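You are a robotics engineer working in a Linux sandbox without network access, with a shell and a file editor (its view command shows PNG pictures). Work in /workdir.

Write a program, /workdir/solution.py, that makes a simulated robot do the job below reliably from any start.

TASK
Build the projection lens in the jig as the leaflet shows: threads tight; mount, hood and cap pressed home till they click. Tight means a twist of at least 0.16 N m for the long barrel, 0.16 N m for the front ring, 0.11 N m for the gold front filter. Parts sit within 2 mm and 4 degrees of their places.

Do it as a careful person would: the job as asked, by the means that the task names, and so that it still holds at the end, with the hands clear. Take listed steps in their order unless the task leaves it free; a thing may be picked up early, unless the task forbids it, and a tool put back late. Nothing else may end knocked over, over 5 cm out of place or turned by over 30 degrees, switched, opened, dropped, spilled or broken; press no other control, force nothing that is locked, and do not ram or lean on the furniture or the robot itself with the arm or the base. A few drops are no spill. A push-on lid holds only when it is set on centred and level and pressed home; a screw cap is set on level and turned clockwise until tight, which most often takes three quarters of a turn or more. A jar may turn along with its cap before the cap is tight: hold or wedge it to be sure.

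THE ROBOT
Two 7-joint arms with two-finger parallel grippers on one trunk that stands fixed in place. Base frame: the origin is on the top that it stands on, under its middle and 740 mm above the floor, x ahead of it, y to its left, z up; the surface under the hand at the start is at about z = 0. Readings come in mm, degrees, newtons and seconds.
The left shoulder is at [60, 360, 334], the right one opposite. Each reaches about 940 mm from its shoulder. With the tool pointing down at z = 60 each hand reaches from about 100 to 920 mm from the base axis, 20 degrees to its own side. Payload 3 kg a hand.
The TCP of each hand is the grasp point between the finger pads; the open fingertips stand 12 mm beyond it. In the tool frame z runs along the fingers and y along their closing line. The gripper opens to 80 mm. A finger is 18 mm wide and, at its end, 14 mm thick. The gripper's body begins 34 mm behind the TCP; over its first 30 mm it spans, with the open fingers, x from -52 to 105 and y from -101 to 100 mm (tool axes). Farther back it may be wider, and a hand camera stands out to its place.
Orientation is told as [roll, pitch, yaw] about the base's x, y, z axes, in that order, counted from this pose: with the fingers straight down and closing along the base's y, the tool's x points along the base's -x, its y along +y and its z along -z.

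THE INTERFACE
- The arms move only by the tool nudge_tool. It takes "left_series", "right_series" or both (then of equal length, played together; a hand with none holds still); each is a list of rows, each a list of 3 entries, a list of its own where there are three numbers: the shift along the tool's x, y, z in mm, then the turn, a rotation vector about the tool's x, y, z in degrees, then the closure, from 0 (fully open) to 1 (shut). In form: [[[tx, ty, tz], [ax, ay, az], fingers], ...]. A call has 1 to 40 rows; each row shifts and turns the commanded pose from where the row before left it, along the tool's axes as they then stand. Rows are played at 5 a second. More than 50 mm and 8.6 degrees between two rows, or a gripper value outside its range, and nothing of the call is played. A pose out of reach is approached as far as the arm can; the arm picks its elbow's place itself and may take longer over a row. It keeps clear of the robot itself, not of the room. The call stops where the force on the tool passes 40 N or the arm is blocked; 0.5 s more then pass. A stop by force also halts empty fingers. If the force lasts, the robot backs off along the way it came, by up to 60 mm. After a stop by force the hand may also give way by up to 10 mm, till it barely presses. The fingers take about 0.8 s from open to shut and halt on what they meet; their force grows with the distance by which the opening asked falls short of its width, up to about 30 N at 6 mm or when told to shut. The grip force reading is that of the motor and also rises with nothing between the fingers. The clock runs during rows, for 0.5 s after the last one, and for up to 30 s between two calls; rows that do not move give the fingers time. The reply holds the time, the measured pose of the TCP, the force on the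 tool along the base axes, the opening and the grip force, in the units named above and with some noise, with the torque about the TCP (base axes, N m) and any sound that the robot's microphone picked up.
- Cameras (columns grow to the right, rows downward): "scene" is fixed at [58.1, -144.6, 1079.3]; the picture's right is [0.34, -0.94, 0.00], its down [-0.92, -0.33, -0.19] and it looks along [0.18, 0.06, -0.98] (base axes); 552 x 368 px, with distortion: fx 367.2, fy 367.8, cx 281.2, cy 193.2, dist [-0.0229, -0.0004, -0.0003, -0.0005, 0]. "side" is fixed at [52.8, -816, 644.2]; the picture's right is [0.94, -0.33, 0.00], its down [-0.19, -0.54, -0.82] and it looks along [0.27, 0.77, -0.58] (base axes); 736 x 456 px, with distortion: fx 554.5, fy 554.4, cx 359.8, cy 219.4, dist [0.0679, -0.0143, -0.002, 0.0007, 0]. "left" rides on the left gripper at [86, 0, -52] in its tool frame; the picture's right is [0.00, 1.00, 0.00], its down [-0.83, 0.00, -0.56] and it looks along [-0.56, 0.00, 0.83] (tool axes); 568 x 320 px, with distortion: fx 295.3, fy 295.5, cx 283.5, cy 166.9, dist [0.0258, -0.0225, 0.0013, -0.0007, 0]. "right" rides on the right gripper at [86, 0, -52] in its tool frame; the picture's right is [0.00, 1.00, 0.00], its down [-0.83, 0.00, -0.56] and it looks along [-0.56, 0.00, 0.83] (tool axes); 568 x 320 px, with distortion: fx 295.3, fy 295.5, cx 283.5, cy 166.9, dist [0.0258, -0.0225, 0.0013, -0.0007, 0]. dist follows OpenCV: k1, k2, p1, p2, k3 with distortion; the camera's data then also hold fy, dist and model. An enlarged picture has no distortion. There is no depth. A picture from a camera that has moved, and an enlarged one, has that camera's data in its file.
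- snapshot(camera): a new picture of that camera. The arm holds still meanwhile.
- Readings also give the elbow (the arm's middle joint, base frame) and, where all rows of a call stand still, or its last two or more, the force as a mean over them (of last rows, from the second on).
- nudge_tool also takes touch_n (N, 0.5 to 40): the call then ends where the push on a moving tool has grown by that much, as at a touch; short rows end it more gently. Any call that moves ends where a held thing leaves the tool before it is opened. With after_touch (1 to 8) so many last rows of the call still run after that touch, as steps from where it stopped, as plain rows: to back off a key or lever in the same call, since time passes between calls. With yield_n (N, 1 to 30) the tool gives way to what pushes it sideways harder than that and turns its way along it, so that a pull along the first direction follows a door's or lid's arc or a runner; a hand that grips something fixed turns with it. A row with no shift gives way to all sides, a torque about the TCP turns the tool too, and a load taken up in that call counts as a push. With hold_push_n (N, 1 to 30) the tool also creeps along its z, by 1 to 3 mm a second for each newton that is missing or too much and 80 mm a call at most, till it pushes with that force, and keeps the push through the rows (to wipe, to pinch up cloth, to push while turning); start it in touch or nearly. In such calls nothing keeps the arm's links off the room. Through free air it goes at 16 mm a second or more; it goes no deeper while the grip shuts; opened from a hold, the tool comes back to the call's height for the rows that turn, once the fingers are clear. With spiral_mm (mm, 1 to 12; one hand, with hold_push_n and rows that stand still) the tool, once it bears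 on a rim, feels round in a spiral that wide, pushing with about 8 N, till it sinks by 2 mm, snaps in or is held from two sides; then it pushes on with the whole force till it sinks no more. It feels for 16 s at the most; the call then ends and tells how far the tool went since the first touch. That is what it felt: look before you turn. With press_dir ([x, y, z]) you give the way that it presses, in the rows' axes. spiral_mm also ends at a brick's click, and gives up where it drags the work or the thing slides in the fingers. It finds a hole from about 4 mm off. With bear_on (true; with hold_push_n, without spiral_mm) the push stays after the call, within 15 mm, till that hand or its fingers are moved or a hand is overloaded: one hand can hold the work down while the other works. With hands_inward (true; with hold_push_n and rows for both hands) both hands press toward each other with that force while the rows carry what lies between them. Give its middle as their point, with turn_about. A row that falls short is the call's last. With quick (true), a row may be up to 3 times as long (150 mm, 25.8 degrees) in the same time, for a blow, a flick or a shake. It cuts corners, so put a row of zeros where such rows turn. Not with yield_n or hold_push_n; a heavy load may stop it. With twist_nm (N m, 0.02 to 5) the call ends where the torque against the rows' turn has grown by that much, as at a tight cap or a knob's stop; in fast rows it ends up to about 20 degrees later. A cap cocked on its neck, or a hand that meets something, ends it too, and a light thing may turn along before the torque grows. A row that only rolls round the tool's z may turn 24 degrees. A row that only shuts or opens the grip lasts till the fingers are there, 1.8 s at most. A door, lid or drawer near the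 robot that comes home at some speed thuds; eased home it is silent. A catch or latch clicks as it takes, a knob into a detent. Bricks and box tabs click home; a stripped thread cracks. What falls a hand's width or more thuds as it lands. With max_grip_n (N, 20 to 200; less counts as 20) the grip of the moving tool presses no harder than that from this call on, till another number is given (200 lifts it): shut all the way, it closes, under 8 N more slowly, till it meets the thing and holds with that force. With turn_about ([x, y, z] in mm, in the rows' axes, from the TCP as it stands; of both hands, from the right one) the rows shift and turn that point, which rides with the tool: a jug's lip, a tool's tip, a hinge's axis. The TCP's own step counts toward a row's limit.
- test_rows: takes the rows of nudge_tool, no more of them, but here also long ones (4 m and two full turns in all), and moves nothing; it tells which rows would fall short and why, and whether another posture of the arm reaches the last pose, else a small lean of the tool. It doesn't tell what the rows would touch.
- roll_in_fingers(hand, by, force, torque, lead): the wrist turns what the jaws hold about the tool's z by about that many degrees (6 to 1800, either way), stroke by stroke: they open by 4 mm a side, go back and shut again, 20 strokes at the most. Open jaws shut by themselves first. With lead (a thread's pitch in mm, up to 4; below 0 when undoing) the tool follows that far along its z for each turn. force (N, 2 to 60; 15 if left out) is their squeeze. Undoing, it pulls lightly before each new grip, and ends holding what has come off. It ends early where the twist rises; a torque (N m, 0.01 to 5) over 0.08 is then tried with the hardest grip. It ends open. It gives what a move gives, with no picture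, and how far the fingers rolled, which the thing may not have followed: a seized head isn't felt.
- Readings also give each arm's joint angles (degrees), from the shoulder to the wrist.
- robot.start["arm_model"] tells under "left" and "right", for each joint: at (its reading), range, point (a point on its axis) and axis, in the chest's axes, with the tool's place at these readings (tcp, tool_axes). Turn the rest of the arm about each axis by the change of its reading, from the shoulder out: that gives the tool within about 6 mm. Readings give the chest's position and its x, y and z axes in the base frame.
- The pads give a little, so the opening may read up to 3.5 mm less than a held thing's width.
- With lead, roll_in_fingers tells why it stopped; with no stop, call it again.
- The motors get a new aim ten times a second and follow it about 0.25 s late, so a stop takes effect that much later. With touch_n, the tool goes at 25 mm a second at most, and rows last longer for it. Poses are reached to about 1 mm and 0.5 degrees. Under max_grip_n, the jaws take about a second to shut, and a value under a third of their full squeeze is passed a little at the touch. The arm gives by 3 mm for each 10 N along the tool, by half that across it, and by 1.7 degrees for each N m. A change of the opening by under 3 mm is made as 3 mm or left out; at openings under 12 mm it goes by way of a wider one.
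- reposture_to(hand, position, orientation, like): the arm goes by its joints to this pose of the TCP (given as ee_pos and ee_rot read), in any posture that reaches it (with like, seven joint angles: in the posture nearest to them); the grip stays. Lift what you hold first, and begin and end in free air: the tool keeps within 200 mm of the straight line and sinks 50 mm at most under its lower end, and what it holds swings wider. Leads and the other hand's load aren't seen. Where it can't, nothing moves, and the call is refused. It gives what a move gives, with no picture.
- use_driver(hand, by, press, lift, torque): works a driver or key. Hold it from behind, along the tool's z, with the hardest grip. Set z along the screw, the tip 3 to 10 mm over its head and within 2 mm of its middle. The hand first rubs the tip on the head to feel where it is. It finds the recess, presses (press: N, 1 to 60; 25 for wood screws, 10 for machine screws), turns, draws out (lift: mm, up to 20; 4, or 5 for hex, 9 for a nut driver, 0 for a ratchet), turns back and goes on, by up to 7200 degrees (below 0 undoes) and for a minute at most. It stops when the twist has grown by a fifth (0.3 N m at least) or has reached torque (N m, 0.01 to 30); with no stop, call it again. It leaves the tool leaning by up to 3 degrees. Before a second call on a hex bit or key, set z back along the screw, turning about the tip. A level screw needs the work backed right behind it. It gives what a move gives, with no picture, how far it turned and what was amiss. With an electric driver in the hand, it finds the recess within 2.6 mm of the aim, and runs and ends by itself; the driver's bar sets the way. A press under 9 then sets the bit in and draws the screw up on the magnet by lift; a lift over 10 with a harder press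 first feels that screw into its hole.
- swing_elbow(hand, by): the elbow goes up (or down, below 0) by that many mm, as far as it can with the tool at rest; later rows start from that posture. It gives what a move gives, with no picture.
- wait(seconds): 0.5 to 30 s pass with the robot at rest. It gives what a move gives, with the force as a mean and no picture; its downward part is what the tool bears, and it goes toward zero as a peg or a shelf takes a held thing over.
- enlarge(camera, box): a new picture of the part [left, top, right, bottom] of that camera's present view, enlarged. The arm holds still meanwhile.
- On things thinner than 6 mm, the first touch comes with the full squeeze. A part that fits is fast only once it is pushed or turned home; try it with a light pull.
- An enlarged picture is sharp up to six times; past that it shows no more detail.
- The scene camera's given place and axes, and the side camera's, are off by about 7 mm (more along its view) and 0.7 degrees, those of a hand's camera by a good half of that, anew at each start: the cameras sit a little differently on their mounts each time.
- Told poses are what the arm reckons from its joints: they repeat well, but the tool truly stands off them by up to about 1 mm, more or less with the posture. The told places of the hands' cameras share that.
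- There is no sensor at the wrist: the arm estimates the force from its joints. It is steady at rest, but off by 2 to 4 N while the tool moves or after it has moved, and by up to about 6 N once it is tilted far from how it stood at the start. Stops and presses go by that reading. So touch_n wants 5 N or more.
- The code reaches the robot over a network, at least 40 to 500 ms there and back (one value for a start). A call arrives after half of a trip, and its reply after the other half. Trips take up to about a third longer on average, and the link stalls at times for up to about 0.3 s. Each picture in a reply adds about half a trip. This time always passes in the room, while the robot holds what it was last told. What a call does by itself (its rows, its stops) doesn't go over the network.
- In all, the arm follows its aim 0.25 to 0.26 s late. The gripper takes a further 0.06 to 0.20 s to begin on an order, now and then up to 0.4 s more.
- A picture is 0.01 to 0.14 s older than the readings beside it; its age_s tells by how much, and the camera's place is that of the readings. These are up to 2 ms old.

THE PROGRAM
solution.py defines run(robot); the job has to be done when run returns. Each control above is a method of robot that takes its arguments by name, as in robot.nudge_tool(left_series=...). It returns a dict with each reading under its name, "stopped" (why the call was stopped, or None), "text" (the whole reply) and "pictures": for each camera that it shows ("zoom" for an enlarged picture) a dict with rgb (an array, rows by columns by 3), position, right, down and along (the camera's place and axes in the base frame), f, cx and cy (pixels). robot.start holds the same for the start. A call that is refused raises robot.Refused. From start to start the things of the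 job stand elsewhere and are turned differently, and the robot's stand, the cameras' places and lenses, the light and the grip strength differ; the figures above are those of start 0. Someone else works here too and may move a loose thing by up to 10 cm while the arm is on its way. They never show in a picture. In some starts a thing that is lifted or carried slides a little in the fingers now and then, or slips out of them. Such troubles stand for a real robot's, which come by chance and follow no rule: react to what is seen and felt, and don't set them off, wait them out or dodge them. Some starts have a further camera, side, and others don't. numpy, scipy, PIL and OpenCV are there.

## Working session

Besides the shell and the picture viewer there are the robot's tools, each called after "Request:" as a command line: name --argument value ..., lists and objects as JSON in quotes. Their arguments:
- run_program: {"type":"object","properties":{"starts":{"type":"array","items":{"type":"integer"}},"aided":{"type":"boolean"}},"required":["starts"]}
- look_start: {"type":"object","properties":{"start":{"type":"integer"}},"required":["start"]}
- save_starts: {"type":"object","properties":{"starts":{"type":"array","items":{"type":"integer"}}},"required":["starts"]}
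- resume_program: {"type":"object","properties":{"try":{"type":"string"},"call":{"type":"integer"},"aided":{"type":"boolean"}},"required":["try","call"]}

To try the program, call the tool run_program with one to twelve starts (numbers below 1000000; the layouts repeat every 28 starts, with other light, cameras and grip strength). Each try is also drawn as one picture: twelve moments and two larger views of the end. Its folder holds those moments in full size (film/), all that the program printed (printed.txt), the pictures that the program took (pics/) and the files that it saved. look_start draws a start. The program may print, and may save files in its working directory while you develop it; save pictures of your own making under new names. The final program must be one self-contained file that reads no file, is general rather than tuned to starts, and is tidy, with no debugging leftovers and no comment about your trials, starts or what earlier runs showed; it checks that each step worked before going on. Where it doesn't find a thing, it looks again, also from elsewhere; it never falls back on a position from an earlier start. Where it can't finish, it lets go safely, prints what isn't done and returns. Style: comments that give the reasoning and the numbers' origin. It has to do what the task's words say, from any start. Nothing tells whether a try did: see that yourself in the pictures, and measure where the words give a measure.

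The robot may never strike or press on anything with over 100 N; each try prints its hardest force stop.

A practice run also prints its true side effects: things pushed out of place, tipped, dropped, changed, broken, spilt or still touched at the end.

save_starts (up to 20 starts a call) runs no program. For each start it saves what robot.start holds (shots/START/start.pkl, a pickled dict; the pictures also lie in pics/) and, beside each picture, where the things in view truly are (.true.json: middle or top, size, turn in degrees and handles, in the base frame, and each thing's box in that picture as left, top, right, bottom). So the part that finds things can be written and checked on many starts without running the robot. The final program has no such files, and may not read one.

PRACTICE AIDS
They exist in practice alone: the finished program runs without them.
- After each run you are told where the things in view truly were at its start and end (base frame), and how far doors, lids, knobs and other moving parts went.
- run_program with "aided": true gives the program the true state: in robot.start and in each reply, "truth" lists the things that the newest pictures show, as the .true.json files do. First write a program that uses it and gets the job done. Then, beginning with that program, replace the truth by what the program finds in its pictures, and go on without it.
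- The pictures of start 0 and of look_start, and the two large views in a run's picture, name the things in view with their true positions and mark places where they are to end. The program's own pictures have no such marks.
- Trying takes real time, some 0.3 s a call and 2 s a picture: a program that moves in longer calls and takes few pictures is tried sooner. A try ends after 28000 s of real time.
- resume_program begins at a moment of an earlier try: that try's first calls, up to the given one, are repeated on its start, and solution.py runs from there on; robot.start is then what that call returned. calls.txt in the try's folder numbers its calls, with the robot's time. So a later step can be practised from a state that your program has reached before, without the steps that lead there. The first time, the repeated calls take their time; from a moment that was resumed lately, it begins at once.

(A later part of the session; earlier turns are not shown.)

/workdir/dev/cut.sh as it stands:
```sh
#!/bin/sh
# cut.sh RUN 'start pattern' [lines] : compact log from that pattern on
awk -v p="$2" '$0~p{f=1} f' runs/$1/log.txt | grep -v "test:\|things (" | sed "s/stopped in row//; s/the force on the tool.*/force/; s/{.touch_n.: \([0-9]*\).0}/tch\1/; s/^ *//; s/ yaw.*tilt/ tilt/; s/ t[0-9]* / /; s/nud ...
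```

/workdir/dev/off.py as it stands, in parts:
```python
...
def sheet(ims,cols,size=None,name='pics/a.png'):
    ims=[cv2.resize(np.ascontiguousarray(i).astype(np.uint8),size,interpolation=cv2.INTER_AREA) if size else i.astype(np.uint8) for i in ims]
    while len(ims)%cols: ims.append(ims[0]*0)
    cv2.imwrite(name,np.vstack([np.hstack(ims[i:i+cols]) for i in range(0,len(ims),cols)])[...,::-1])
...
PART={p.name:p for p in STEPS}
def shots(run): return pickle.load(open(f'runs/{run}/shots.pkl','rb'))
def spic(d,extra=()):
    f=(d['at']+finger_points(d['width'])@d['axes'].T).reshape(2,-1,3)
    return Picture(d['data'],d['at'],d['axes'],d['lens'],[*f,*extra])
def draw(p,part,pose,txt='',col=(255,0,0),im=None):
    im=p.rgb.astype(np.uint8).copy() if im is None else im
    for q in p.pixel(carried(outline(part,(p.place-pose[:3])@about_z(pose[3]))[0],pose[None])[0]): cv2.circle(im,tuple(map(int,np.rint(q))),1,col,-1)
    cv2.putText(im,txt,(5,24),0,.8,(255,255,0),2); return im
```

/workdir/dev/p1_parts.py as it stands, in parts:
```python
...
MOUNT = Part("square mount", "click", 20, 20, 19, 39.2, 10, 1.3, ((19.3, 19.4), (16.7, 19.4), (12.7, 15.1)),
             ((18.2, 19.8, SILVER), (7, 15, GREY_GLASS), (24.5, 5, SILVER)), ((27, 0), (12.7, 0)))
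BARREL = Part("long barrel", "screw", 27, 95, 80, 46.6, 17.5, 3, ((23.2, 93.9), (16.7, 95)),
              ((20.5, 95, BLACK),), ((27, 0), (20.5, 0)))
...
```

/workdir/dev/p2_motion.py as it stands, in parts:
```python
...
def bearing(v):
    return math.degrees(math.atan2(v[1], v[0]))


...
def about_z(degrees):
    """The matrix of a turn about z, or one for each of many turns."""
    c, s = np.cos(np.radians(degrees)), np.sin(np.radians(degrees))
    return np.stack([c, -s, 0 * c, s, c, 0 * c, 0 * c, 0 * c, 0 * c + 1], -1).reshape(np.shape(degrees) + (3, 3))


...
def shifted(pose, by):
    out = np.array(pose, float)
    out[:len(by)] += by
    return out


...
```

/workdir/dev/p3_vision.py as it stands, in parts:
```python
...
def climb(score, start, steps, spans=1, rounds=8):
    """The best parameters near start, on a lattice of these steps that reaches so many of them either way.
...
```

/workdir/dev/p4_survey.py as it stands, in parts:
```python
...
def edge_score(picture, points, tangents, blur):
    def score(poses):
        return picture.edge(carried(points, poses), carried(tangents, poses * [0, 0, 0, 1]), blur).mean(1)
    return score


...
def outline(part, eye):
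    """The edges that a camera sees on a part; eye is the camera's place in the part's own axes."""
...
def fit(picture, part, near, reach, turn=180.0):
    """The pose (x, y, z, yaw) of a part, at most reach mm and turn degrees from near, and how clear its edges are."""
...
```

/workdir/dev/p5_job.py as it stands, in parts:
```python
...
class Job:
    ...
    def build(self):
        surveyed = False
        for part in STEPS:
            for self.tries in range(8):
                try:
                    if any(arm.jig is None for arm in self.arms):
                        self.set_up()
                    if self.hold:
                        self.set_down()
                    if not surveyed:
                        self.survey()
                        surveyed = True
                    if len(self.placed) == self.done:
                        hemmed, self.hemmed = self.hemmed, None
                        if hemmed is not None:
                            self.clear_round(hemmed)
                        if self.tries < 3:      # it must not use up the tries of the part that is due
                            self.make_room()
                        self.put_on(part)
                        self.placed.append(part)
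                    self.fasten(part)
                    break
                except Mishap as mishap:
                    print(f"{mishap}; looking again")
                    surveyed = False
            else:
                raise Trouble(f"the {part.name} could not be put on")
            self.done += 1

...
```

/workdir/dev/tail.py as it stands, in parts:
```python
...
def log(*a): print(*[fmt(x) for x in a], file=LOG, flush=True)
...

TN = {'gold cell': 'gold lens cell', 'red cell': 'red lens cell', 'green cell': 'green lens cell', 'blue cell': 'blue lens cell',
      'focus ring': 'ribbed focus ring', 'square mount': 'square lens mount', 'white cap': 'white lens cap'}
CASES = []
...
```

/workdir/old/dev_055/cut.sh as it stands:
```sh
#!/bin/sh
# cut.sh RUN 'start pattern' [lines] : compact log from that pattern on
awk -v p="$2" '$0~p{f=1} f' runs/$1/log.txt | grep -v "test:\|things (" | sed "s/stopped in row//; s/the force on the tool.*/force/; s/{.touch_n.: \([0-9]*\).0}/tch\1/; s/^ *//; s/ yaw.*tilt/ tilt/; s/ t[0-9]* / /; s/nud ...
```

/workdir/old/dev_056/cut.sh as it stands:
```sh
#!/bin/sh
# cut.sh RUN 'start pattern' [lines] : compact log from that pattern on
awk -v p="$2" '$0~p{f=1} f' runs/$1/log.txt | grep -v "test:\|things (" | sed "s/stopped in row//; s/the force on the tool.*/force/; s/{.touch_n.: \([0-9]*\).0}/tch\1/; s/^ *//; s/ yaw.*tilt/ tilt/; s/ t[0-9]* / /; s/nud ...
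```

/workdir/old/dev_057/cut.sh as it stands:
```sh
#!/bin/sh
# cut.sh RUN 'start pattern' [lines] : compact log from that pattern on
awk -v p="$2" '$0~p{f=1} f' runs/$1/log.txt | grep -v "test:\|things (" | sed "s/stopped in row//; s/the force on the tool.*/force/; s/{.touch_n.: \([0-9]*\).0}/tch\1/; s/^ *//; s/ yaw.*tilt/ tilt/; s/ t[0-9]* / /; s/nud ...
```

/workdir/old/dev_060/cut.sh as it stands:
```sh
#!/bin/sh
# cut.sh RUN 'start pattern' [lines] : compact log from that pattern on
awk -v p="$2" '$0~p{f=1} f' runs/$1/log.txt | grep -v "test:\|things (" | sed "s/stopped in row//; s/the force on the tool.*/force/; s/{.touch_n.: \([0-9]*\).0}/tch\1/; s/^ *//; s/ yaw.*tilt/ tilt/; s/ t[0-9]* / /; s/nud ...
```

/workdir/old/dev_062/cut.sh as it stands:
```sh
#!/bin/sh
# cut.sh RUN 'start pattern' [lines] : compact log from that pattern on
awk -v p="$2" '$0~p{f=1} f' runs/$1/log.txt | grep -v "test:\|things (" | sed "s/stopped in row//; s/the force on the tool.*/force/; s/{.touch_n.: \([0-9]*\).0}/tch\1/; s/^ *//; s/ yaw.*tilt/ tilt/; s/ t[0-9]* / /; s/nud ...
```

```bash
cd /workdir; awk '/> put_on square mount/{f=1} /> put_on gold cell/{f=0} f' runs/063_start250/log.txt | grep -v "test:\|things (" | grep "truth\|^!!\|^>\|hold\|fit \|LOOK" | grep -v "> inspect" | awk '/> recover/{r=1} /> take /{r=0} !r || /LOOK/' | cut -c1-150 | head -90
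```

```text
> put_on square mount
> take <square mount [123.4, 128.1, 0.0, -34.6]>
> approach <square mount [123.4, 128.1, 0.0, -34.6]>
     truth square lens mount (124.00, 128.00, 10.00) (0.00, 20.00) yaw -35.00 tilt 0 rel [0.1, 0.4, 50.3]
     fit square mount [123.9, 130.9, -0.3, -34.8] 0.73 misfit 0.43
  hold [0.0, -0.0, 19.9] -169.78 0
     truth square lens mount (124.00, 128.00, 40.00) (29.00, 50.00) yaw -35.00 tilt 0 rel [1.6, 1.8, 9.3]
> lower square mount
     truth square lens mount (339.00, -22.00, 43.00) (32.00, 53.00) yaw -89.00 tilt 0 rel [2.2, 1.5, 9.1]
!! lower the square mount catches 2.5 mm above its place
!! put_on the square mount catches 2.5 mm above its place
> set_down
> survey
> take <aperture stop [450.6, -4.1, 0.0, 0.0]>
> approach <aperture stop [450.6, -4.1, 0.0, 0.0]>
     truth aperture stop (450.00, -6.00, 7.00) (0.00, 15.00) yaw 102.00 tilt 0 rel [0.4, -1.3, 47.6]
     fit aperture stop [450.5, -7.2, -0.1, 0.0] 0.75 misfit 0.46
  hold [-0.0, -0.0, 17.5] -0.00 0
     truth aperture stop (450.00, -6.00, 37.00) (30.00, 45.00) yaw 102.00 tilt 0 rel [0.1, 0.8, 9.9]
> set_down
> put_on square mount
!! LOOK r10 v3 m0.30 t0 | true t0 z10 err2
> take <square mount [599.7, -280.3, 0.0, 333.3]>
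> approach <square mount [599.7, -280.3, 0.0, 333.3]>
     truth square lens mount (598.00, -280.00, 10.00) (0.00, 20.00) yaw -26.00 tilt 0 rel [-0.5, 2.0, 49.2]
     fit square mount [601.1, -278.8, -0.3, 333.9] 0.66 misfit 0.52
  hold [0.3, 0.0, 19.9] 273.92 0
     truth square lens mount (599.00, -281.00, 39.00) (29.00, 49.00) yaw -26.00 tilt 0 rel [2.6, 0.4, 9.5]
> lower square mount
     truth square lens mount (340.00, -22.00, 45.00) (35.00, 55.00) yaw 1.00 tilt 0 rel [3.0, 0.8, 9.1]
!! lower the square mount catches 2.5 mm above its place
!! put_on the square mount catches 2.5 mm above its place
> set_down
> survey
> put_on square mount
!! LOOK r10 v3 m0.30 t0 | true t0 z10 err1
> take <square mount [601.7, -278.8, 0.0, -31.2]>
> approach <square mount [601.7, -278.8, 0.0, -31.2]>
     truth square lens mount (601.00, -279.00, 10.00) (0.00, 20.00) yaw 59.00 tilt 0 rel [1.3, 0.0, 49.8]
     fit square mount [604.0, -278.3, -0.3, -30.6] 0.69 misfit 0.48
  hold [0.4, 0.0, 20.0] -45.60 0
     truth square lens mount (600.00, -279.00, 39.00) (29.00, 49.00) yaw 59.00 tilt 0 rel [4.1, 0.3, 9.7]
> lower square mount
     truth square lens mount (338.00, -22.00, 44.00) (34.00, 54.00) yaw 91.00 tilt 0 rel [3.6, 0.2, 9.4]
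!! lower the square mount catches 2.3 mm above its place
!! put_on the square mount catches 2.3 mm above its place
> set_down
> survey
> put_on square mount
!! LOOK r10 v3 m0.30 t0 | true t0 z10 err2
> take <square mount [599.1, -280.8, 0.0, 7.5]>
> approach <square mount [599.1, -280.8, 0.0, 7.5]>
     truth square lens mount (598.00, -281.00, 10.00) (0.00, 20.00) yaw -173.00 tilt 0 rel [-0.4, -0.9, 50.0]
     fit square mount [599.1, -282.2, -0.3, 7.2] 0.72 misfit 0.48
  hold [-0.5, -0.0, 19.9] 97.20 0
     truth square lens mount (598.00, -281.00, 39.00) (29.00, 49.00) yaw -172.00 tilt 0 rel [0.9, -1.1, 9.6]
> lower square mount
     truth square lens mount (340.00, -22.00, 44.00) (34.00, 54.00) yaw 2.00 tilt 0 rel [2.3, 0.8, 9.5]
!! lower the square mount catches 3.3 mm above its place
!! put_on the square mount catches 3.3 mm above its place
> set_down
> survey
> put_on square mount
!! LOOK r10 v2 m0.32 t0 | true t0 z10 err2
> take <square mount [619.6, -281.0, 0.0, 15.8]>
> approach <square mount [619.6, -281.0, 0.0, 15.8]>
     truth square lens mount (618.00, -281.00, 10.00) (0.00, 20.00) yaw -74.00 tilt 0 rel [2.1, 1.3, 50.0]
     fit square mount [622.1, -280.5, -0.3, 15.6] 0.65 misfit 0.52
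!! take the jaws closed to 52.8 mm, which is not the square mount
!! put_on the jaws closed to 52.8 mm, which is not the square mount
> survey
> put_on square mount
     truth spacer ring (337.00, 111.00, 7.00) (0.00, 15.00) yaw -104.00 tilt 0 rel [3.8, 131.2, 64.3]
     fit square mount [339.2, -21.0, 11.0, -0.1] 0.44 misfit 1.08
     truth spacer ring (337.00, 111.00, 7.00) (0.00, 15.00) yaw -104.00 tilt 0 rel [-112.0, 69.0, 63.7]
     fit square mount [348.6, -21.4, 11.0, 0.1] 0.36 misfit 1.13
!! LOOK r15 v2 m0.28 t0 | true t0 z10 err1
> take <square mount [619.3, -282.4, 0.0, 15.2]>
> approach <square mount [619.3, -282.4, 0.0, 15.2]>
     truth square lens mount (619.00, -281.00, 10.00) (0.00, 20.00) yaw -75.00 tilt 0 rel [0.4, 2.1, 49.7]
     fit square mount [620.3, -282.7, -0.3, 14.9] 0.75 misfit 0.42
  hold [0.1, 0.0, 19.0] -0.09 0
     truth square lens mount (619.00, -282.00, 40.00) (30.00, 50.00) yaw -75.00 tilt 0 rel [0.9, 0.9, 8.3]
> lower square mount
     truth square lens mount (339.00, -21.00, 42.00) (31.00, 52.00) yaw 6.00 tilt 0 rel [0.7, 1.6, 9.4]
!! lower the square mount catches 4.3 mm above its place
!! put_on the square mount catches 4.3 mm above its place
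> set_down
> survey
> put_on square mount
```

```bash
cd /workdir; for d in runs/05[3-9]_* runs/06[0-3]_*; do cat $d/printed.txt | grep -v "^calls\|The lens is built" | sed "s/; looking again//; s/[0-9.]* mm/N mm/; s/stopped in row.*//" ; done | sort | uniq -c | sort -rn | head -50; grep -c "> take_off" runs/0[4-6]*/log.txt | grep -v ":0"
```

```text
     23 Not done: square mount, gold cell, spacer ring, red cell, aperture stop, green cell, spacer ring, blue cell, long barrel, aperture ring, orange trim ring, focus ring, front ring, gold front filter, lens hood, white cap.
     15 the square mount catches N mm above its place
      9 the right arm was stopped: 
      8 neither hand can get at the long barrel
      7 the square mount is not to be seen
      7 the spacer ring is not to be seen
      7 neither hand can get at the white cap
      6 Stopped: the right arm was stopped: out of reach.
      5 the white cap catches N mm above its place
      5 the square mount is not where it was seen
      5 the gold cell is not where it was seen
      4 the white cap is no longer in the hand
      4 the gold cell is no longer in the hand
      4 neither hand can get at the lens hood
      4 neither hand can get at the aperture ring
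      3 the left arm was stopped: out of reach
      3 the hand did not get down to the orange trim ring
      3 Not done: white cap.
      2 the square mount is no longer in the hand
      2 the red cell is not where it was seen
      2 the orange trim ring is not to be seen
      2 the long barrel is not where it was seen
      2 the long barrel is no longer in the hand
      2 the lens hood catches N mm above its place
      2 the jaws closed to N mm, which is not the orange trim ring
      2 the gold front filter is no longer in the hand
      2 the gold cell catches N mm above its place
      2 the focus ring is not where it was seen
      2 the focus ring is no longer in the hand
      2 [('square lens mount', [390.0, -20.0, 20.0], [10.0, 30.0]), ('lens hood', [390.0, -20.0, 134.0], [120.0, 148.0]), ('white lens cap', [390.0, -20.0, 151.0], [143.0, 158.0])]
      2 Stopped: the white cap is not home.
      2 Stopped: the left arm was stopped: out of reach.
      2 
      1 up [389.5, -20.7, 196.3] [1.7, 3.0, -2.1] 41.0 None
      1 up [389.4, -20.1, 197.1] [2.3, 1.1, -2.0] 72.9 None
      1 up [389.3, -20.5, 160.6] [1.4, 3.1, -2.4] 72.9 None
      1 ts)
      1 time_s: 921.8
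      1 there is no clear way for the right arm
      1 the white cap is not where it was seen
      1 the spacer ring is not where it was seen
      1 the spacer ring is no longer in the hand
      1 the orange trim ring is not where it was seen
      1 the orange trim ring catches N mm above its place
      1 the lens hood is not where it was seen
      1 the lens hood is no longer in the hand
      1 the jaws closed to N mm, which is not the square mount
      1 the jaws closed to N mm, which is not the long barrel
      1 the hand did not get down to the red cell
      1 the hand did not get down to the long barrel
```

```bash
cd /workdir; cat > dev/t46.py <<'E'
import sys; sys.path.insert(0,'/workdir/dev')
from off import *
S=[d for d in shots('063_start250') if d['tag']=='take' and d['placed']==0]
ims=[]
for d in S:
    t=min(d['truth'],key=lambda t:np.linalg.norm(np.array(t['centre'])-d['around']))
    if 'mount' not in t['name']: continue
    p=spic(d); near=np.r_[d['around'][:2],d['jig'][2],t['yaw']]
    pose,sc=fit(p,MOUNT,near,10,8)
    print(d['arm'],pose.round(1),round(sc,2),t['centre'],t['yaw'],d['lens'].round(2))
    ims.append(draw(p,MOUNT,pose,'%.2f'%sc)[:,100:468]); 
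    if len(ims)==6: break
sheet(ims,3,(480,418))
E
python3 dev/t46.py
```

```text
right [123.9 130.9  -0.3 -34.7] 0.73 [124.0, 128.0, 10.0] -35.0 [-0.19 -2.4  -4.06  0.33 -0.05  0.03]
right [ 601.1 -278.8   -0.3  -26.1] 0.66 [598.0, -280.0, 10.0] -26.0 [-0.19 -2.4  -4.06  0.33 -0.05  0.03]
right [ 604.  -278.3   -0.3   59.4] 0.69 [601.0, -279.0, 10.0] 59.0 [-0.19 -2.4  -4.06  0.33 -0.05  0.03]
right [ 599.1 -282.2   -0.3 -172.8] 0.72 [598.0, -281.0, 10.0] -173.0 [-0.19 -2.4  -4.06  0.33 -0.05  0.03]
right [ 621.8 -280.8   -0.3  -73.8] 0.67 [618.0, -281.0, 10.0] -74.0 [-0.19 -2.4  -4.06  0.33 -0.05  0.03]
right [ 620.1 -282.7   -0.3  -75. ] 0.75 [619.0, -281.0, 10.0] -75.0 [-0.19 -2.4  -4.06  0.33 -0.05  0.03]
```

View /workdir/pics/a.png

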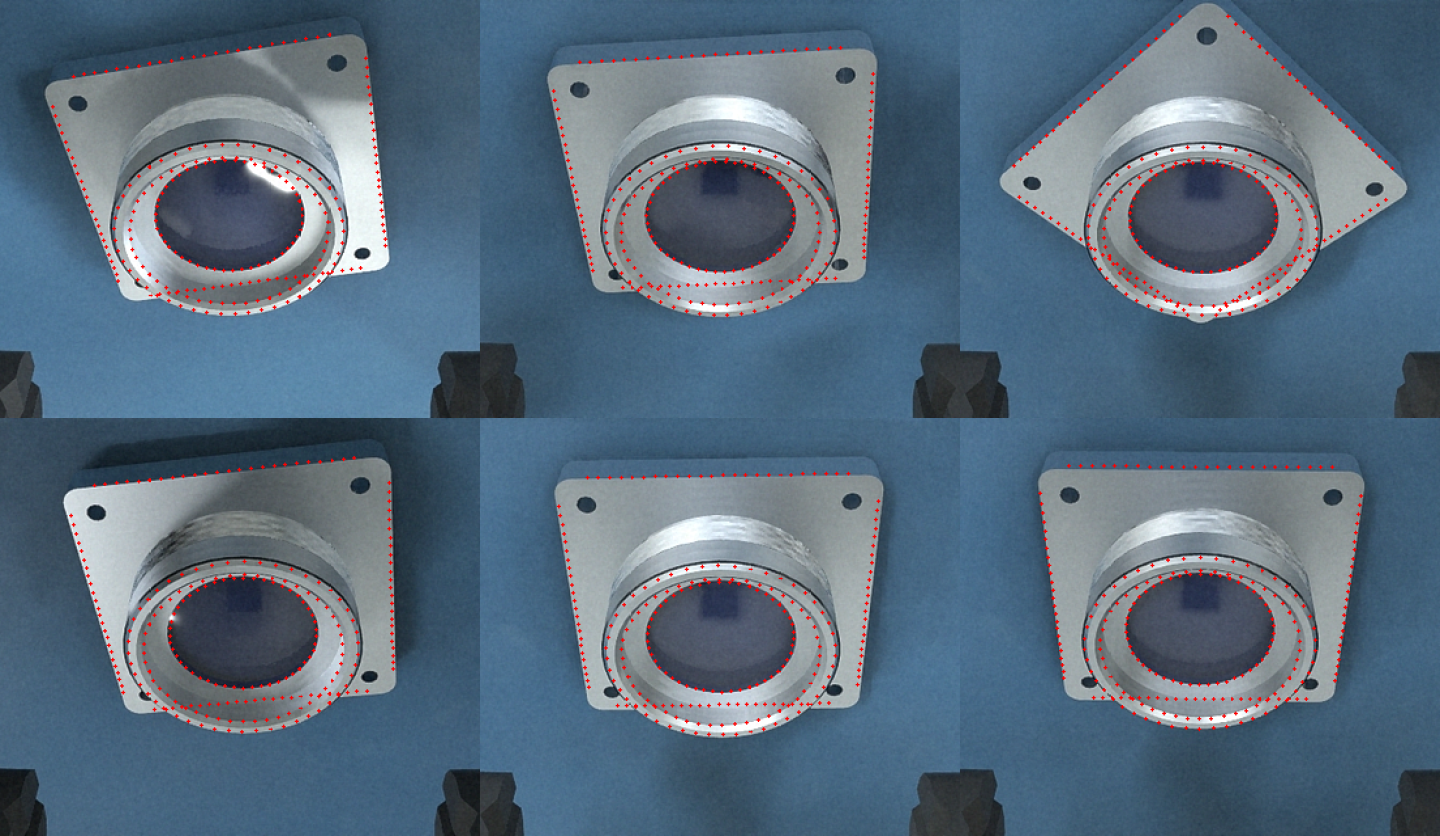

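```bash
cd /workdir; cat > dev/t47.py <<'E'
import sys,re,glob,numpy as np
for d in sorted(sum([glob.glob('runs/%s_start*'%a) for a in sys.argv[1:]],[])):
    L=open(d+'/log.txt').read().split('\n'); arm=None; E={'L':[],'R':[]}; views=[]; cur=None
    for i,l in enumerate(L):
        m=re.match(r'  < approach \(([LR])',l)
        if m: arm=m[1]
        if l.startswith('  hold') and l.endswith(' 0') and 'rel' in L[i+1]:
            E[arm].append([float(x) for x in L[i+1].split('rel [')[1].rstrip(']').split(',')][:2])
        if l.startswith('> calibrate'): cur=[l[-1],0]
        if cur and '#' in l: cur[1]+=1
        if l.startswith('  cal '): views.append(cur[0]+str(cur[1])+' '+l[6:].replace(',','')); cur=None
    print(d[5:],*['%s n%d x%.1f±%.1f'%(a,len(e),np.mean(e,0)[0],np.std(e,0)[0]) for a,e in E.items() if e],'|',*views)
E
python3 dev/t47.py 057 060 063 | cut -c1-210
```

```text
057_start223 L n11 x0.3±0.3 R n5 x1.4±0.4 | R8 (1.15 -2.80 8.13 0.36 0.18 0.09) [389.3 81.0 -0.1 0.3] L8 (2.12 -2.42 -8.12 0.28 0.01 -0.08) [389.7 80.1 -0.3 -0.0]
057_start224 L n8 x0.5±0.3 R n8 x0.1±0.6 | R8 (1.65 4.94 0.59 0.37 0.22 0.13) [389.8 -19.8 -0.2 0.0] L8 (1.27 5.14 2.72 0.41 0.20 -0.25) [389.7 -20.6 -0.1 0.0]
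057_start225 L n8 x0.3±0.7 R n8 x0.2±0.6 | R8 (-1.62 1.65 -4.55 0.10 -0.31 -0.20) [390.0 -20.6 -0.0 0.0] L8 (3.78 -2.79 2.84 0.31 -0.36 -0.12) [390.1 -20.1 0.1 0.2]
057_start226 L n7 x0.7±0.3 R n10 x0.8±0.6 | R8 (0.50 3.02 1.48 0.34 0.37 0.23) [389.7 -19.5 -0.0 0.2] L8 (0.17 0.28 7.72 0.13 0.44 0.36) [390.2 -20.0 -0.1 -0.1]
057_start227 L n6 x-1.3±0.4 R n10 x0.3±0.3 | R8 (5.19 -1.26 -7.99 0.40 -0.05 -0.06) [389.7 -20.1 -0.3 0.1] L8 (-0.31 0.14 6.95 0.51 -0.04 0.10) [390.2 -20.1 -0.3 -0.3]
057_start228 L n5 x0.7±0.5 R n11 x-0.2±0.4 | R8 (-2.85 -0.33 -3.36 0.07 0.14 0.56) [390.0 -20.5 -0.3 0.1] L8 (-0.88 -1.99 -0.06 0.27 0.04 -0.04) [390.0 -20.1 -0.1 0.4]
057_start229 L n8 x0.9±0.2 R n8 x0.5±0.4 | R8 (-1.89 -0.48 8.14 0.37 0.07 0.02) [390.0 -119.9 -0.2 -0.3] L8 (3.91 -1.68 4.27 0.27 0.28 -0.20) [389.9 -119.9 -0.2 -0.5]
057_start230 L n1 x0.8±0.0 R n16 x0.4±0.6 | R8 (1.52 2.21 6.30 -0.18 -0.09 0.12) [389.8 -119.8 -0.2 -0.3] L8 (-3.42 4.59 -2.28 0.43 0.08 0.22) [390.0 -119.8 -0.2 -0.2]
057_start231 L n3 x0.9±0.1 R n14 x0.2±0.6 | R8 (5.36 0.73 2.40 0.53 -0.06 -0.02) [389.8 -20.0 -0.1 -0.2] L8 (-1.52 0.82 7.28 0.41 0.12 0.22) [390.3 -20.3 -0.1 -0.1]
057_start232 L n7 x0.8±0.4 R n9 x0.4±0.6 | R8 (1.08 1.66 3.65 0.32 0.22 -0.02) [339.9 29.9 -0.2 -0.1] L8 (0.00 -0.47 9.54 0.22 0.30 0.06) [339.6 29.4 -0.1 -0.2]
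057_start233 L n3 x1.0±0.4 R n7 x-0.1±1.2 | R8 (2.28 -2.84 1.72 0.37 0.06 -0.23) [340.2 -20.1 -0.0 -0.4] L8 (-2.49 1.58 12.09 0.12 0.06 0.24) [340.2 -20.8 0.0 0.1]
057_start234 L n5 x1.1±0.9 R n13 x0.1±0.5 | R8 (0.90 5.24 0.46 0.35 0.08 0.25) [389.8 -120.3 -0.1 -0.3] L8 (-0.43 1.02 -7.81 -0.16 0.13 0.36) [389.6 -120.6 0.2 -0.4]
060_start233 L n3 x0.6±0.4 R n14 x0.2±0.8 | R8 (2.68 -2.90 1.62 0.35 -0.06 -0.06) [340.2 -20.0 -0.2 -0.5] L8 (-2.68 1.77 12.30 0.19 0.15 0.06) [340.4 -20.8 0.2 0.3]
060_start235 L n7 x0.5±0.4 R n10 x0.3±0.4 | R8 (-2.20 2.01 -5.28 0.66 0.18 -0.00) [339.2 -20.4 -0.2 0.4] L8 (-4.41 2.79 -1.87 0.25 -0.27 -0.05) [339.6 -19.9 -0.5 -0.1]
060_start236 L n9 x0.8±0.4 R n9 x0.5±0.5 | R8 (4.67 1.91 8.44 0.28 -0.05 -0.08) [389.8 -119.8 -0.4 0.0] L8 (-2.39 3.77 1.13 0.09 0.26 0.26) [389.8 -120.4 0.1 0.3]
060_start237 L n2 x-1.5±0.3 R n15 x0.7±0.4 | R8 (-3.53 1.31 -4.09 0.17 0.09 0.12) [340.3 -119.7 -0.1 -0.2] L8 (-3.72 0.43 3.93 -0.05 -0.47 -0.24) [340.3 -119.4 0.0 0.2]
060_start238 L n5 x1.1±0.6 R n13 x0.7±0.4 | R8 (0.02 2.79 -1.05 -0.05 0.21 0.03) [390.2 -20.1 -0.3 -0.1] L8 (-2.16 1.41 1.33 0.52 -0.04 -0.29) [389.9 -19.7 -0.3 0.3]
060_start239 L n5 x0.2±0.2 R n14 x0.2±0.7 | R8 (-2.72 3.41 -0.30 0.32 -0.13 -0.08) [340.2 -20.7 -0.0 -0.0] L8 (-0.62 -1.92 -2.18 0.18 -0.11 -0.12) [339.7 -19.7 -0.3 -0.2]
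060_start240 L n7 x1.1±0.3 R n12 x0.4±0.9 | R8 (0.39 -1.41 6.59 0.13 0.25 0.16) [390.3 79.9 -0.3 0.3] L8 (-0.57 -2.92 -4.52 0.32 0.11 0.11) [389.8 79.9 -0.3 0.2]
060_start241 L n5 x0.5±0.5 R n12 x0.3±0.4 | R8 (1.06 1.23 -1.50 0.47 0.25 0.21) [339.8 -70.3 -0.2 -0.3] L8 (1.51 -2.07 2.14 0.35 0.43 0.06) [340.3 -70.4 -0.3 -0.2]
060_start242 L n4 x0.5±0.8 R n14 x0.3±0.7 | R8 (-1.94 4.60 3.77 -0.29 0.01 0.33) [390.1 -119.8 -0.1 -0.1] L8 (-2.24 2.53 3.42 0.34 -0.01 0.12) [390.2 -120.0 -0.4 -0.1]
060_start243 L n8 x-0.6±1.1 R n10 x0.6±0.4 | R8 (-1.81 0.56 -8.23 0.04 -0.36 -0.30) [390.1 -19.9 -0.2 0.0] L8 (-2.22 1.62 -6.05 0.19 -0.01 0.12) [389.2 -20.1 -0.4 0.3]
060_start244 L n7 x0.1±0.5 R n14 x0.1±0.8 | R8 (1.24 -1.69 -7.72 0.05 -0.40 -0.23) [389.9 -20.0 -0.2 -0.0] L8 (2.23 2.28 2.90 0.24 -0.05 0.06) [390.3 -19.8 -0.1 -0.1]
060_start245 L n2 x0.2±0.4 R n16 x0.1±0.7 | R8 (0.12 1.86 8.23 0.19 -0.15 -0.09) [390.2 -120.5 -0.2 0.3] L8 (0.98 -0.66 3.55 -0.13 0.10 -0.16) [389.8 -119.7 -0.2 -0.1]
063_start246 L n8 x1.4±0.5 R n11 x-0.1±0.8 | R8 (-0.42 2.81 6.92 0.55 -0.12 -0.11) [389.2 -19.9 -0.4 0.3] L8 (-0.19 4.12 -0.63 0.17 -0.22 -0.05) [390.7 -20.4 -0.1 -0.5]
063_start250 L n9 x0.8±0.6 R n16 x0.8±1.2 | R8 (-0.19 -2.40 -4.06 0.33 -0.05 0.03) [340.7 -19.8 -0.3 -0.1] L8 (-1.63 0.20 2.58 0.25 0.27 0.33) [339.8 -20.8 -0.1 0.1]
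063_start251 L n11 x1.0±0.5 R n5 x1.3±1.0 | R8 (-1.24 2.12 4.22 0.64 0.27 0.47) [389.5 79.4 -0.1 0.2] L8 (1.89 3.36 -8.21 0.40 0.27 -0.15) [390.3 79.5 -0.2 -0.3]
```

```bash
cd /workdir; dev/cut.sh 063_start250 '> calibrate' 22 120; grep -n "test:" runs/063_start250/log.txt | head -12 | cut -c1-140; ls runs/063_start250/pics | head -60 | grep png | tr '\n' ' '; cat runs/063_start250/pics/000_right.json; ls runs/063_start250/pics/*true* | head -3
```

```text
> calibrate R
#23 r 9 [343.0 -17.6 165.2] [0.2 0.2 5.3] F [-0.2 -0.8 -0.8] T (0.11 -0.05 -0.10) w 80.10 
#26 r 10 [343.2 -18.0 77.6] [-0.1 -0.3 -39.5] F [-0.4 -0.2 -0.5] T (-0.11 -0.01 0.05) w 80.10 
#29 r 16 [343.1 -17.7 77.5] [0.0 -0.2 50.5] F [-0.4 -1.0 0.3] T (0.23 -0.09 -0.08) w 80.10 
#32 r 7 [375.0 20.5 124.1] [-0.3 24.9 50.3] F [-1.5 -2.7 0.5] T (0.35 -0.12 0.03) w 80.10 
#35 r 17 [342.6 -18.2 76.8] [0.0 -0.4 140.4] F [-1.3 -1.2 -0.7] T (0.05 -0.11 0.00) w 80.10 
#38 r 8 [295.4 -0.3 124.6] [0.1 25.0 160.3] F [1.9 -2.8 -1.5] T (0.29 0.14 -0.19) w 80.10 j-60,38 
#41 r 9 [343.2 -17.6 165.0] [-0.1 0.0 -174.9] F [-0.1 -0.2 -0.1] T (0.05 0.17 -0.09) w 80.10 
#44 r 10 [343.2 -18.3 77.0] [0.1 -0.2 -129.6] F [-0.4 -0.7 -0.1] T (-0.11 -0.02 0.04) w 80.10 
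cal (-0.19 -2.40 -4.06 0.33 -0.05 0.03) [340.7 -19.8 -0.3 -0.1]
#47 r 38 [500.5 -480.7 351.2] [0.2 -0.1 0.1] F [0.3 -0.3 -0.4] T (0.04 0.16 0.04) w 80.10 
> calibrate L
#49 l 18 [343.7 -18.7 165.9] [0.1 0.0 -8.2] F [0.9 1.1 1.2] T (-0.17 0.02 0.03) w 80.10 
#52 l 10 [343.3 -18.7 77.1] [0.0 0.2 37.1] F [1.5 -0.2 0.5] T (0.07 -0.03 0.19) w 80.10 
#55 l 17 [343.1 -18.8 77.6] [0.1 0.0 -53.2] F [0.4 0.6 -0.6] T (-0.19 -0.01 0.10) w 80.10 
#58 l 7 [373.5 -59.1 124.4] [-0.1 24.9 -53.2] F [1.2 0.6 0.3] T (0.00 0.11 0.17) w 80.10 
#61 l 17 [342.9 -18.1 76.7] [0.0 -0.1 -143.2] F [0.8 1.0 0.1] T (-0.12 -0.17 0.08) w 80.10 
#64 l 8 [295.0 -33.0 124.2] [-0.1 24.7 -163.5] F [-0.4 0.7 -0.1] T (0.00 -0.12 -0.04) w 80.10 
#67 l 9 [342.9 -18.3 165.2] [0.1 0.0 172.1] F [0.4 -0.8 0.7] T (0.12 -0.18 0.07) w 80.10 
#70 l 10 [343.0 -17.9 77.2] [-0.1 0.0 126.9] F [1.6 0.6 1.0] T (-0.12 -0.03 0.22) w 80.10 
cal (-1.63 0.20 2.58 0.25 0.27 0.33) [339.8 -20.8 -0.1 0.1]
> survey
131:      test: left hand would fall short: row 10, 11 (row 10: the arm is stretched; short by 70.0 mm and 0.0 degrees; no cle
132:      test: left hand would fall short: row 10, 11 (row 10: the arm is stretched; short by 99.0 mm and 0.0 degrees; no cle
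133:      test: left hand would fall short: row 11, 12 (row 11: the arm is stretched; short by 70.0 mm and 0.0 degrees; no cle
134:      test: left hand would fall short: row 11, 12 (row 11: the arm is stretched; short by 99.0 mm and 0.0 degrees; no cle
141:      test: right hand would fall short: row 2, 3, 4 (row 2: joint 1, 3 at its end (1 is at the shoulder); short by 34.0 m
142:      test: right hand would fall short: row 3, 4, 5, 6 (row 3: joint 1, 3 at its end (1 is at the shoulder); short by 1.0
143:      test: right hand would fall short: row 2, 3, 4, 5, 6 (row 2: joint 3, 6 at its end (1 is at the shoulder); short by 
144:      test: right hand would fall short: row 2, 3, 4 (row 2: joint 5, 6 at its end (1 is at the shoulder); short by 18.0 m
145:      test: right hand would fall short: row 3, 4, 5, 6 (row 3: joint 5, 6 at its end (1 is at the shoulder); short by 1.0
146:      test: right hand would fall short: row 2, 3, 4, 5, 6 (row 2: joint 3, 6 at its end (1 is at the shoulder); short by 
147:      test: right hand would fall short: row 2, 3, 4 (row 2: joint 5, 6 at its end (1 is at the shoulder); short by 23.0 m
148:      test: right hand would fall short: row 3, 4, 5, 6 (row 3: joint 5, 6 at its end (1 is at the shoulder); short by 1.0
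000_left.png 000_right.png 000_scene.png 000_side.png 006_zoom.png 009_zoom.png 011_zoom.png 014_zoom.png 019_zoom.png 021_zoom.png 024_zoom.png 026_zoom.png 030_zoom.png 033_zoom.png 037_zoom.png 040_zoom.png 044_zoom.png 047_zoom.png 051_zoom.png 054_zoom.png 061_zoom.png 065_zoom.png 069_zoom.png 072_zoom.png 076_zoom.png 079_zoom.png 083_zoom.png 086_zoom.png 092_zoom.png 093_zoom.png {"position": [394.8, -442.6, 326.6], "right": [-0.0012, 1.0, -0.0004], "down": [0.8268, 0.0012, 0.5625], "along": [0.5625, 0.0003, -0.8268], "f": 295.3, "cx": 283.5, "cy": 166.9, "fy": 295.5, "dist": [0.0258, -0.0225, 0.0013, -0.0007, 0], "model": "radial", "age_s": 0.019}ls: cannot access 'runs/063_start250/pics/*true*': No such file or directory
```

```bash
cd /workdir; cat > dev/t48.py <<'E'
import sys; sys.path.insert(0,'/workdir/dev')
from off import *
TN={'gold lens cell':'gold cell','red lens cell':'red cell','green lens cell':'green cell','blue lens cell':'blue cell','ribbed focus ring':'focus ring','square lens mount':'square mount','white lens cap':'white cap'}
for run in sys.argv[2:]:
  for d in shots(run):
    if d['tag']!='take' or not d['truth']: continue
    t=min(d['truth'],key=lambda t:np.linalg.norm(np.array(t['centre'])-d['around']))
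    part=PART[TN.get(t['name'],t['name'])]
    if part is BARREL or abs(d['axes'][2,2])<0.99 or (sys.argv[1]=='m' and part is not MOUNT): continue
    p=spic(d); near=np.r_[d['around'][:2],d['jig'][2],t['yaw']]
    pose,sc=fit(p,part,near,10,8)
    pts,tg=outline(part,(p.place-pose[:3])@about_z(pose[3]))
    ray=pose[:3]+[0,0,part.height]-p.place; ray/=-ray[2]
    best=max([climb(edge_score(p,pts,tg,1.0),shifted(pose,-ray*dz),np.array([1,1,0,2*(part is MOUNT)])*0.1) for dz in np.arange(-5,5.1,0.5)],key=lambda r:r[1])
    e=(np.r_[pose[:2]-t['centre'][:2],0])@d['axes']
    print(run[4:],d['arm'][0],'%-12s'%part.name[:12],d['at'][:2].round(),'yaw %4d'%bearing(d['axes'][:,1]),'err',e[:2].round(1),'sc %.2f'%sc,'free z %.1f sc %.2f'%(best[0][2],best[1]),'f %.0f'%p.f)
E
python3 dev/t48.py a 063_start250
```

```text
start250 r square mount [124. 128.] yaw -135 err [-2.1 -2. ] sc 0.73 free z 0.7 sc 0.76 f 595
start250 l aperture sto [450.  -5.] yaw   89 err [-0.5 -1.3] sc 0.75 free z -0.6 sc 0.75 f 581
start250 r square mount [ 600. -281.] yaw  150 err [-2.6 -2.1] sc 0.66 free z 0.7 sc 0.72 f 595
start250 r square mount [ 602. -278.] yaw  104 err [-3.1 -0.1] sc 0.69 free z 1.2 sc 0.73 f 592
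start250 r square mount [ 599. -281.] yaw    0 err [-1.2  1.1] sc 0.72 free z 0.7 sc 0.77 f 595
start250 r square mount [ 620. -282.] yaw  105 err [-3.8 -0.8] sc 0.67 free z 0.7 sc 0.75 f 592
start250 r square mount [ 620. -283.] yaw  105 err [-0.7 -2. ] sc 0.75 free z -0.8 sc 0.76 f 592
start250 r square mount [ 599. -306.] yaw -164 err [ 0.3 -0.3] sc 0.74 free z -0.3 sc 0.74 f 593
start250 r gold cell    [99. -8.] yaw -134 err [ 0.8 -0.5] sc 0.84 free z -0.8 sc 0.85 f 585
start250 l spacer ring  [336. 112.] yaw    0 err [-0.  -0.1] sc 0.83 free z -0.1 sc 0.83 f 574
start250 l red cell     [310. 256.] yaw   14 err [-0.3 -0.1] sc 0.81 free z -0.1 sc 0.81 f 591
start250 l aperture sto [422. 146.] yaw   59 err [-0.9 -0. ] sc 0.78 free z -0.1 sc 0.78 f 574
start250 l green cell   [443.  70.] yaw   90 err [-0.1 -1. ] sc 0.75 free z -0.1 sc 0.75 f 588
start250 r spacer ring  [215. 244.] yaw -149 err [-0.7 -1.1] sc 0.84 free z -0.3 sc 0.84 f 571
start250 l blue cell    [238. 127.] yaw  -15 err [-0.5  0.2] sc 0.74 free z -0.6 sc 0.74 f 585
start250 r aperture rin [211.  31.] yaw -150 err [ 0.1 -1.4] sc 0.89 free z -0.3 sc 0.89 f 433
start250 r orange trim  [ 397. -305.] yaw  149 err [-0.5 -1. ] sc 0.86 free z -0.3 sc 0.86 f 421
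start250 r focus ring   [ 521. -235.] yaw  150 err [-0.3 -1.4] sc 0.84 free z -0.8 sc 0.84 f 441
start250 l front ring   [136. -88.] yaw  -30 err [-2.  -0.1] sc 0.80 free z -0.1 sc 0.80 f 439
start250 r gold front f [ 290. -147.] yaw  179 err [-0.6 -1.2] sc 0.86 free z -0.3 sc 0.86 f 441
start250 r lens hood    [ 405. -210.] yaw  165 err [-1.  -1.3] sc 0.80 free z -0.8 sc 0.80 f 416
start250 l white cap    [ 310. -379.] yaw  -30 err [-0.8 -0.7] sc 0.75 free z -0.1 sc 0.75 f 395
start250 r white cap    [ 348. -156.] yaw  164 err [-0.6 -1.4] sc 0.75 free z -0.3 sc 0.75 f 395
start250 l white cap    [ 346. -156.] yaw   44 err [-0.2 -0.6] sc 0.73 free z -0.1 sc 0.73 f 398
```

```bash
cd /workdir; awk '/> put_on square mount/{f=1} /> put_on gold cell/{f=0} f' runs/063_start250/log.txt | awk '/< approach \(R/{p=1} /> survey/{p=0} p' | grep -v "test:" | sed "s/stopped in row//; s/the force on the tool.*/force/; s/{.touch_n.: \([0-9]*\).0}/tch\1/; s/^ *//; s/ yaw.*tilt/ tilt/; s/ t[0-9]* / /; s/nudg //; s/ (\(left\|right\) hand)//; s/, / /g; s/  */ /g; s/ T (.*) w/ w/" | cut -c1-130 | awk 'NR<=44'; echo ...; grep -n -B6 -A3 "jaws closed" runs/063_start250/log.txt | head -14 | cut -c1-170
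```

```text
< approach (R [123.4 128.1 19.0 135.0 0.0])
truth square lens mount (124.00 128.00 10.00) (0.00 20.00) tilt 0 rel [0.1 0.4 50.3]
fit square mount [123.9 130.9 -0.3 -34.8] 0.73 misfit 0.43
#147 r 2 [123.9 130.9 47.7] [0.0 0.2 134.9] F [-0.5 -1.0 0.5] w 54.90 
#148 r 12 tch10 [124.0 130.7 19.6] [0.3 -0.1 134.9] F [0.6 -0.5 0.8] w 54.90 
#149 r 2 [123.8 130.8 19.6] [0.3 -0.1 134.9] F [1.2 -0.2 2.4] w 38.80 
#150 r 3 [124.2 130.4 49.3] [0.3 -0.1 134.9] F [0.5 0.6 -0.9] w 38.80 
hold [0.0 -0.0 19.9] -169.78 0
truth square lens mount (124.00 128.00 40.00) (29.00 50.00) tilt 0 rel [1.6 1.8 9.3]
> lower square mount
#153 r 12 [340.8 -20.1 52.1] [0.0 -0.3 81.3] F [-0.2 -1.4 0.2] w 38.80 
truth square lens mount (339.00 -22.00 43.00) (32.00 53.00) tilt 0 rel [2.2 1.5 9.1]
#155 r 3 [340.1 -19.9 37.9] [0.0 -0.3 81.3] F [0.0 -1.9 0.3] w 38.80 
#156 r 11 tch5 [341.3 -18.4 33.1] [0.0 0.2 78.7] F [-1.0 2.0 1.3] w 38.80 8: force
#157 r 2 [340.2 -18.9 33.6] [0.3 -0.3 80.6] F [-1.5 1.8 1.7] w 38.80 
#158 r 5 tch5 [341.2 -18.5 33.0] [0.0 0.2 78.7] F [-0.9 -0.1 1.3] w 38.80 2: force
#159 r 2 [342.4 -19.5 35.8] [0.0 0.2 78.3] F [-0.6 -0.9 -0.9] w 38.80 
#160 r 2 [340.5 -20.6 35.4] [0.0 0.2 78.3] F [-0.7 -1.2 -0.6] w 38.80 
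#161 r 8 tch5 [340.7 -21.1 34.4] [0.2 -0.2 78.9] F [-0.4 -0.8 0.1] w 38.80 3: force
#162 r 2 [340.6 -21.0 36.6] [-0.3 -0.4 78.4] F [-0.5 -0.4 -0.2] w 38.80 
#163 r 2 [339.9 -17.9 38.7] [0.0 0.3 77.9] F [-0.1 -0.6 0.2] w 38.80 
#164 r 10 tch5 [341.2 -19.1 33.3] [0.0 0.2 78.9] F [-0.2 -1.6 0.9] w 38.80 7: force
#165 r 2 [341.1 -18.8 36.0] [-0.1 0.2 78.1] F [-0.2 -2.3 -0.4] w 38.80 
#166 r 2 [338.6 -19.3 35.7] [0.0 0.2 78.1] F [0.5 -1.7 -0.4] w 38.80 
#167 r 8 tch5 [338.9 -19.9 34.4] [0.2 -0.2 79.9] F [0.5 -0.4 -1.5] w 38.80 3: force
#168 r 2 [338.8 -19.9 37.3] [0.1 -0.2 79.9] F [0.3 -0.4 -1.0] w 38.80 
#169 r 2 [342.6 -20.2 38.2] [0.1 -0.2 78.6] F [-0.8 -0.5 -0.6] w 38.80 
#170 r 10 tch5 [341.4 -19.4 33.4] [-0.2 0.3 80.2] F [-1.2 0.5 0.6] w 38.80 7: force
#171 r 5 [341.5 -19.5 52.9] [0.0 -0.2 80.2] F [-0.1 -0.9 -0.4] w 38.80 
!! lower the square mount catches 2.5 mm above its place
!! put_on the square mount catches 2.5 mm above its place
> set_down
#173 r 23 [595.3 -281.0 45.1] [0.5 0.2 143.4] F [0.0 -0.1 0.8] w 38.80 
#174 r 10 tch10 [597.5 -279.8 26.8] [-0.2 0.2 143.3] F [0.6 -0.3 1.1] w 38.80 
#175 r 10 tch5 [598.1 -280.3 18.1] [0.0 0.0 143.4] F [-1.7 -1.0 4.8] w 38.80 
#176 r 2 [598.2 -280.3 18.0] [0.0 0.0 143.4] F [-0.2 -0.2 0.2] w 54.90 
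#177 r 4 [598.0 -280.3 57.7] [-0.3 -0.2 143.4] F [-0.5 0.4 -0.2] w 54.90 
< set_down <square mount [597.0 -280.0 -0.3 -26.3]>
< approach (R [599.7 -280.3 19.0 60.0 0.0])
truth square lens mount (598.00 -280.00 10.00) (0.00 20.00) tilt 0 rel [-0.5 2.0 49.2]
fit square mount [601.1 -278.8 -0.3 333.9] 0.66 misfit 0.52
#358 r 2 [601.2 -279.7 46.6] [0.3 -0.1 60.1] F [0.0 -0.1 0.7] w 54.90 
#359 r 12 tch10 [601.3 -278.9 19.3] [0.4 -0.2 60.1] F [-1.6 -0.8 3.8] w 54.90 
#360 r 2 [601.3 -278.7 19.6] [-0.1 -0.2 60.2] F [-1.4 -0.4 2.6] w 39.50 
...
558-     fit square mount [622.1, -280.5, -0.3, 15.6] 0.65 misfit 0.52
559-     #865 t918 r nudg 2  [622.7, -281.1, 47.3] [-0.2, 0.2, 15.0] F [-1.9, -1.1, 1.5] T (0.11, -0.02, 0.04) w 54.90     
560-     #866 t922 r nudg 12 {'touch_n': 10.0} [623.0, -280.7, 18.6] [0.1, -0.1, 15.0] F [-0.5, 0.5, 1.3] T (-0.04, -0.03, -0.08) w 54.90     
561-     #867 t923 r nudg 2  [623.1, -280.7, 18.7] [0.1, -0.1, 15.0] F [-0.3, 0.2, 1.4] T (-0.05, -0.03, -0.11) w 52.80     
562-     #868 t925 r nudg 2  [623.1, -280.6, 18.6] [0.1, -0.1, 15.0] F [-0.3, 0.3, 1.4] T (-0.04, -0.02, -0.09) w 54.90     
563-     #869 t926 r nudg 4  [622.0, -280.6, 59.8] [0.1, -0.1, 15.0] F [-0.5, -0.5, 0.9] T (0.13, -0.03, -0.02) w 54.90     
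564:!! take the jaws closed to 52.8 mm, which is not the square mount
565:!! put_on the jaws closed to 52.8 mm, which is not the square mount
566-> survey
567-     #871 t930 r nudg 13  [499.1, -480.8, 349.3] [0.1, -0.2, -0.1] F [-0.7, -0.2, -0.1] T (-0.03, 0.13, -0.30) w 54.90     
568-     #872 t932 r nudg 5  [539.8, -330.4, 330.4] [0.1, 19.8, 0.0] F [-0.6, -0.6, 1.5] T (0.16, -0.15, -0.15) w 54.90     
```

```bash
cd /workdir; python3 dev/t48.py m $(cd runs; ls -d 057_* 060_* 063_start246 063_start251) 2>&1 | cut -c1-130; for d in runs/057_* runs/060_*; do echo -n "${d##*start}: "; awk '/> put_on square mount/{f=1} /> put_on gold cell/{f=0} f' $d/log.txt | grep "^  hold\|^!! lower" | sed 's/  hold \[[^,]*, [^,]*, \([^]]*\)\].*/h\1/; s/!! lower the square mount //; s/ mm above its place//' | tr '\n' ' '; echo; done
```

```text
start223 l square mount [550. 455.] yaw   60 err [-0.3 -0.3] sc 0.73 free z -0.8 sc 0.73 f 593
start224 l square mount [334. 268.] yaw   30 err [-0.2 -0.2] sc 0.71 free z -0.1 sc 0.71 f 595
start225 l square mount [568. 254.] yaw   29 err [-0.2  0.1] sc 0.72 free z 0.1 sc 0.72 f 588
start226 l square mount [242. 125.] yaw    0 err [-0.2 -0. ] sc 0.74 free z -0.1 sc 0.74 f 592
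start227 r square mount [181. 159.] yaw -150 err [-0.8 -0.2] sc 0.74 free z -0.3 sc 0.74 f 596
start228 l square mount [209. -67.] yaw  -29 err [-1.1  0.1] sc 0.75 free z -0.6 sc 0.75 f 592
start229 l square mount [313. 174.] yaw   14 err [-0.6 -0.7] sc 0.72 free z -0.2 sc 0.72 f 592
start230 r square mount [ 257. -100.] yaw -165 err [-0.2 -0. ] sc 0.69 free z -0.2 sc 0.69 f 595
start231 r square mount [218. 240.] yaw -150 err [-0.4  0.1] sc 0.73 free z -0.1 sc 0.73 f 592
start232 l square mount [364. 402.] yaw   59 err [-1.2 -0.6] sc 0.72 free z -0.1 sc 0.72 f 584
start233 r square mount [216. 171.] yaw -149 err [-0.6 -0.2] sc 0.73 free z -0.0 sc 0.73 f 592
start234 r square mount [241. -57.] yaw -164 err [-0.5  0.6] sc 0.69 free z 0.4 sc 0.70 f 595
start234 r square mount [396.  87.] yaw  180 err [-0.2 -0.6] sc 0.68 free z 0.4 sc 0.69 f 595
start233 r square mount [216. 172.] yaw -149 err [-1.1  0.1] sc 0.73 free z -0.2 sc 0.73 f 595
start235 l square mount [356. 291.] yaw   29 err [-1.5  0.1] sc 0.73 free z -0.5 sc 0.73 f 595
start236 r square mount [472.  52.] yaw  105 err [-0.4  0.2] sc 0.73 free z -0.4 sc 0.73 f 588
start237 r square mount [445. -96.] yaw  105 err [-1.  -0.2] sc 0.72 free z -1.1 sc 0.74 f 592
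start238 r square mount [ 230. -122.] yaw -165 err [ 0.1 -0.2] sc 0.68 free z 0.2 sc 0.70 f 595
start239 r square mount [200.  16.] yaw -149 err [-0.5  0.4] sc 0.69 free z 0.5 sc 0.69 f 595
start239 r square mount [ 423. -482.] yaw  150 err [-0.7  0.2] sc 0.70 free z -0.0 sc 0.70 f 592
start240 l square mount [320. 266.] yaw   30 err [-1.2  0.2] sc 0.73 free z -0.3 sc 0.73 f 599
start241 r square mount [ 289. -192.] yaw  165 err [-0.5  0.3] sc 0.69 free z -0.2 sc 0.69 f 592
start242 r square mount [504. -30.] yaw  105 err [-21.5  34.1] sc 0.19 free z -0.6 sc 0.19 f 595
start242 r square mount [501. -91.] yaw  104 err [-0.6  0.4] sc 0.67 free z -0.1 sc 0.67 f 592
start243 l square mount [261. 146.] yaw    0 err [ 0.6 -0.1] sc 0.71 free z -1.4 sc 0.73 f 595
start244 l square mount [175.  83.] yaw  -30 err [-0.4  0.8] sc 0.75 free z -0.6 sc 0.75 f 598
start244 r square mount [ 395. -152.] yaw  164 err [-0.2  0.2] sc 0.68 free z -1.2 sc 0.70 f 592
start245 r square mount [254. 267.] yaw -150 err [-0.  -0.8] sc 0.71 free z -0.7 sc 0.71 f 595
start246 r square mount [231. 248.] yaw -149 err [-1.4  1.7] sc 0.73 free z -0.4 sc 0.73 f 588
start251 l square mount [553. 453.] yaw   60 err [-1.   0.2] sc 0.73 free z -0.2 sc 0.73 f 592
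223: h19.3 
224: h19.0 
225: h19.3 
226: h18.4 
227: h19.2 
228: h19.7 
229: h19.6 
230: h19.0 
231: h19.0 
232: h18.8 
233: h19.6 
234: h18.8 catches 5.9 h19.3 
233: h19.7 
235: h19.1 
236: h18.8 
237: h19.6 
238: h19.2 
239: h18.9 catches 1.7 h19.1 
240: h19.2 
241: h19.1 
242: h19.7 
243: h18.9 
244: h19.5 catches 4.4 h19.8 
245: h18.9 
```

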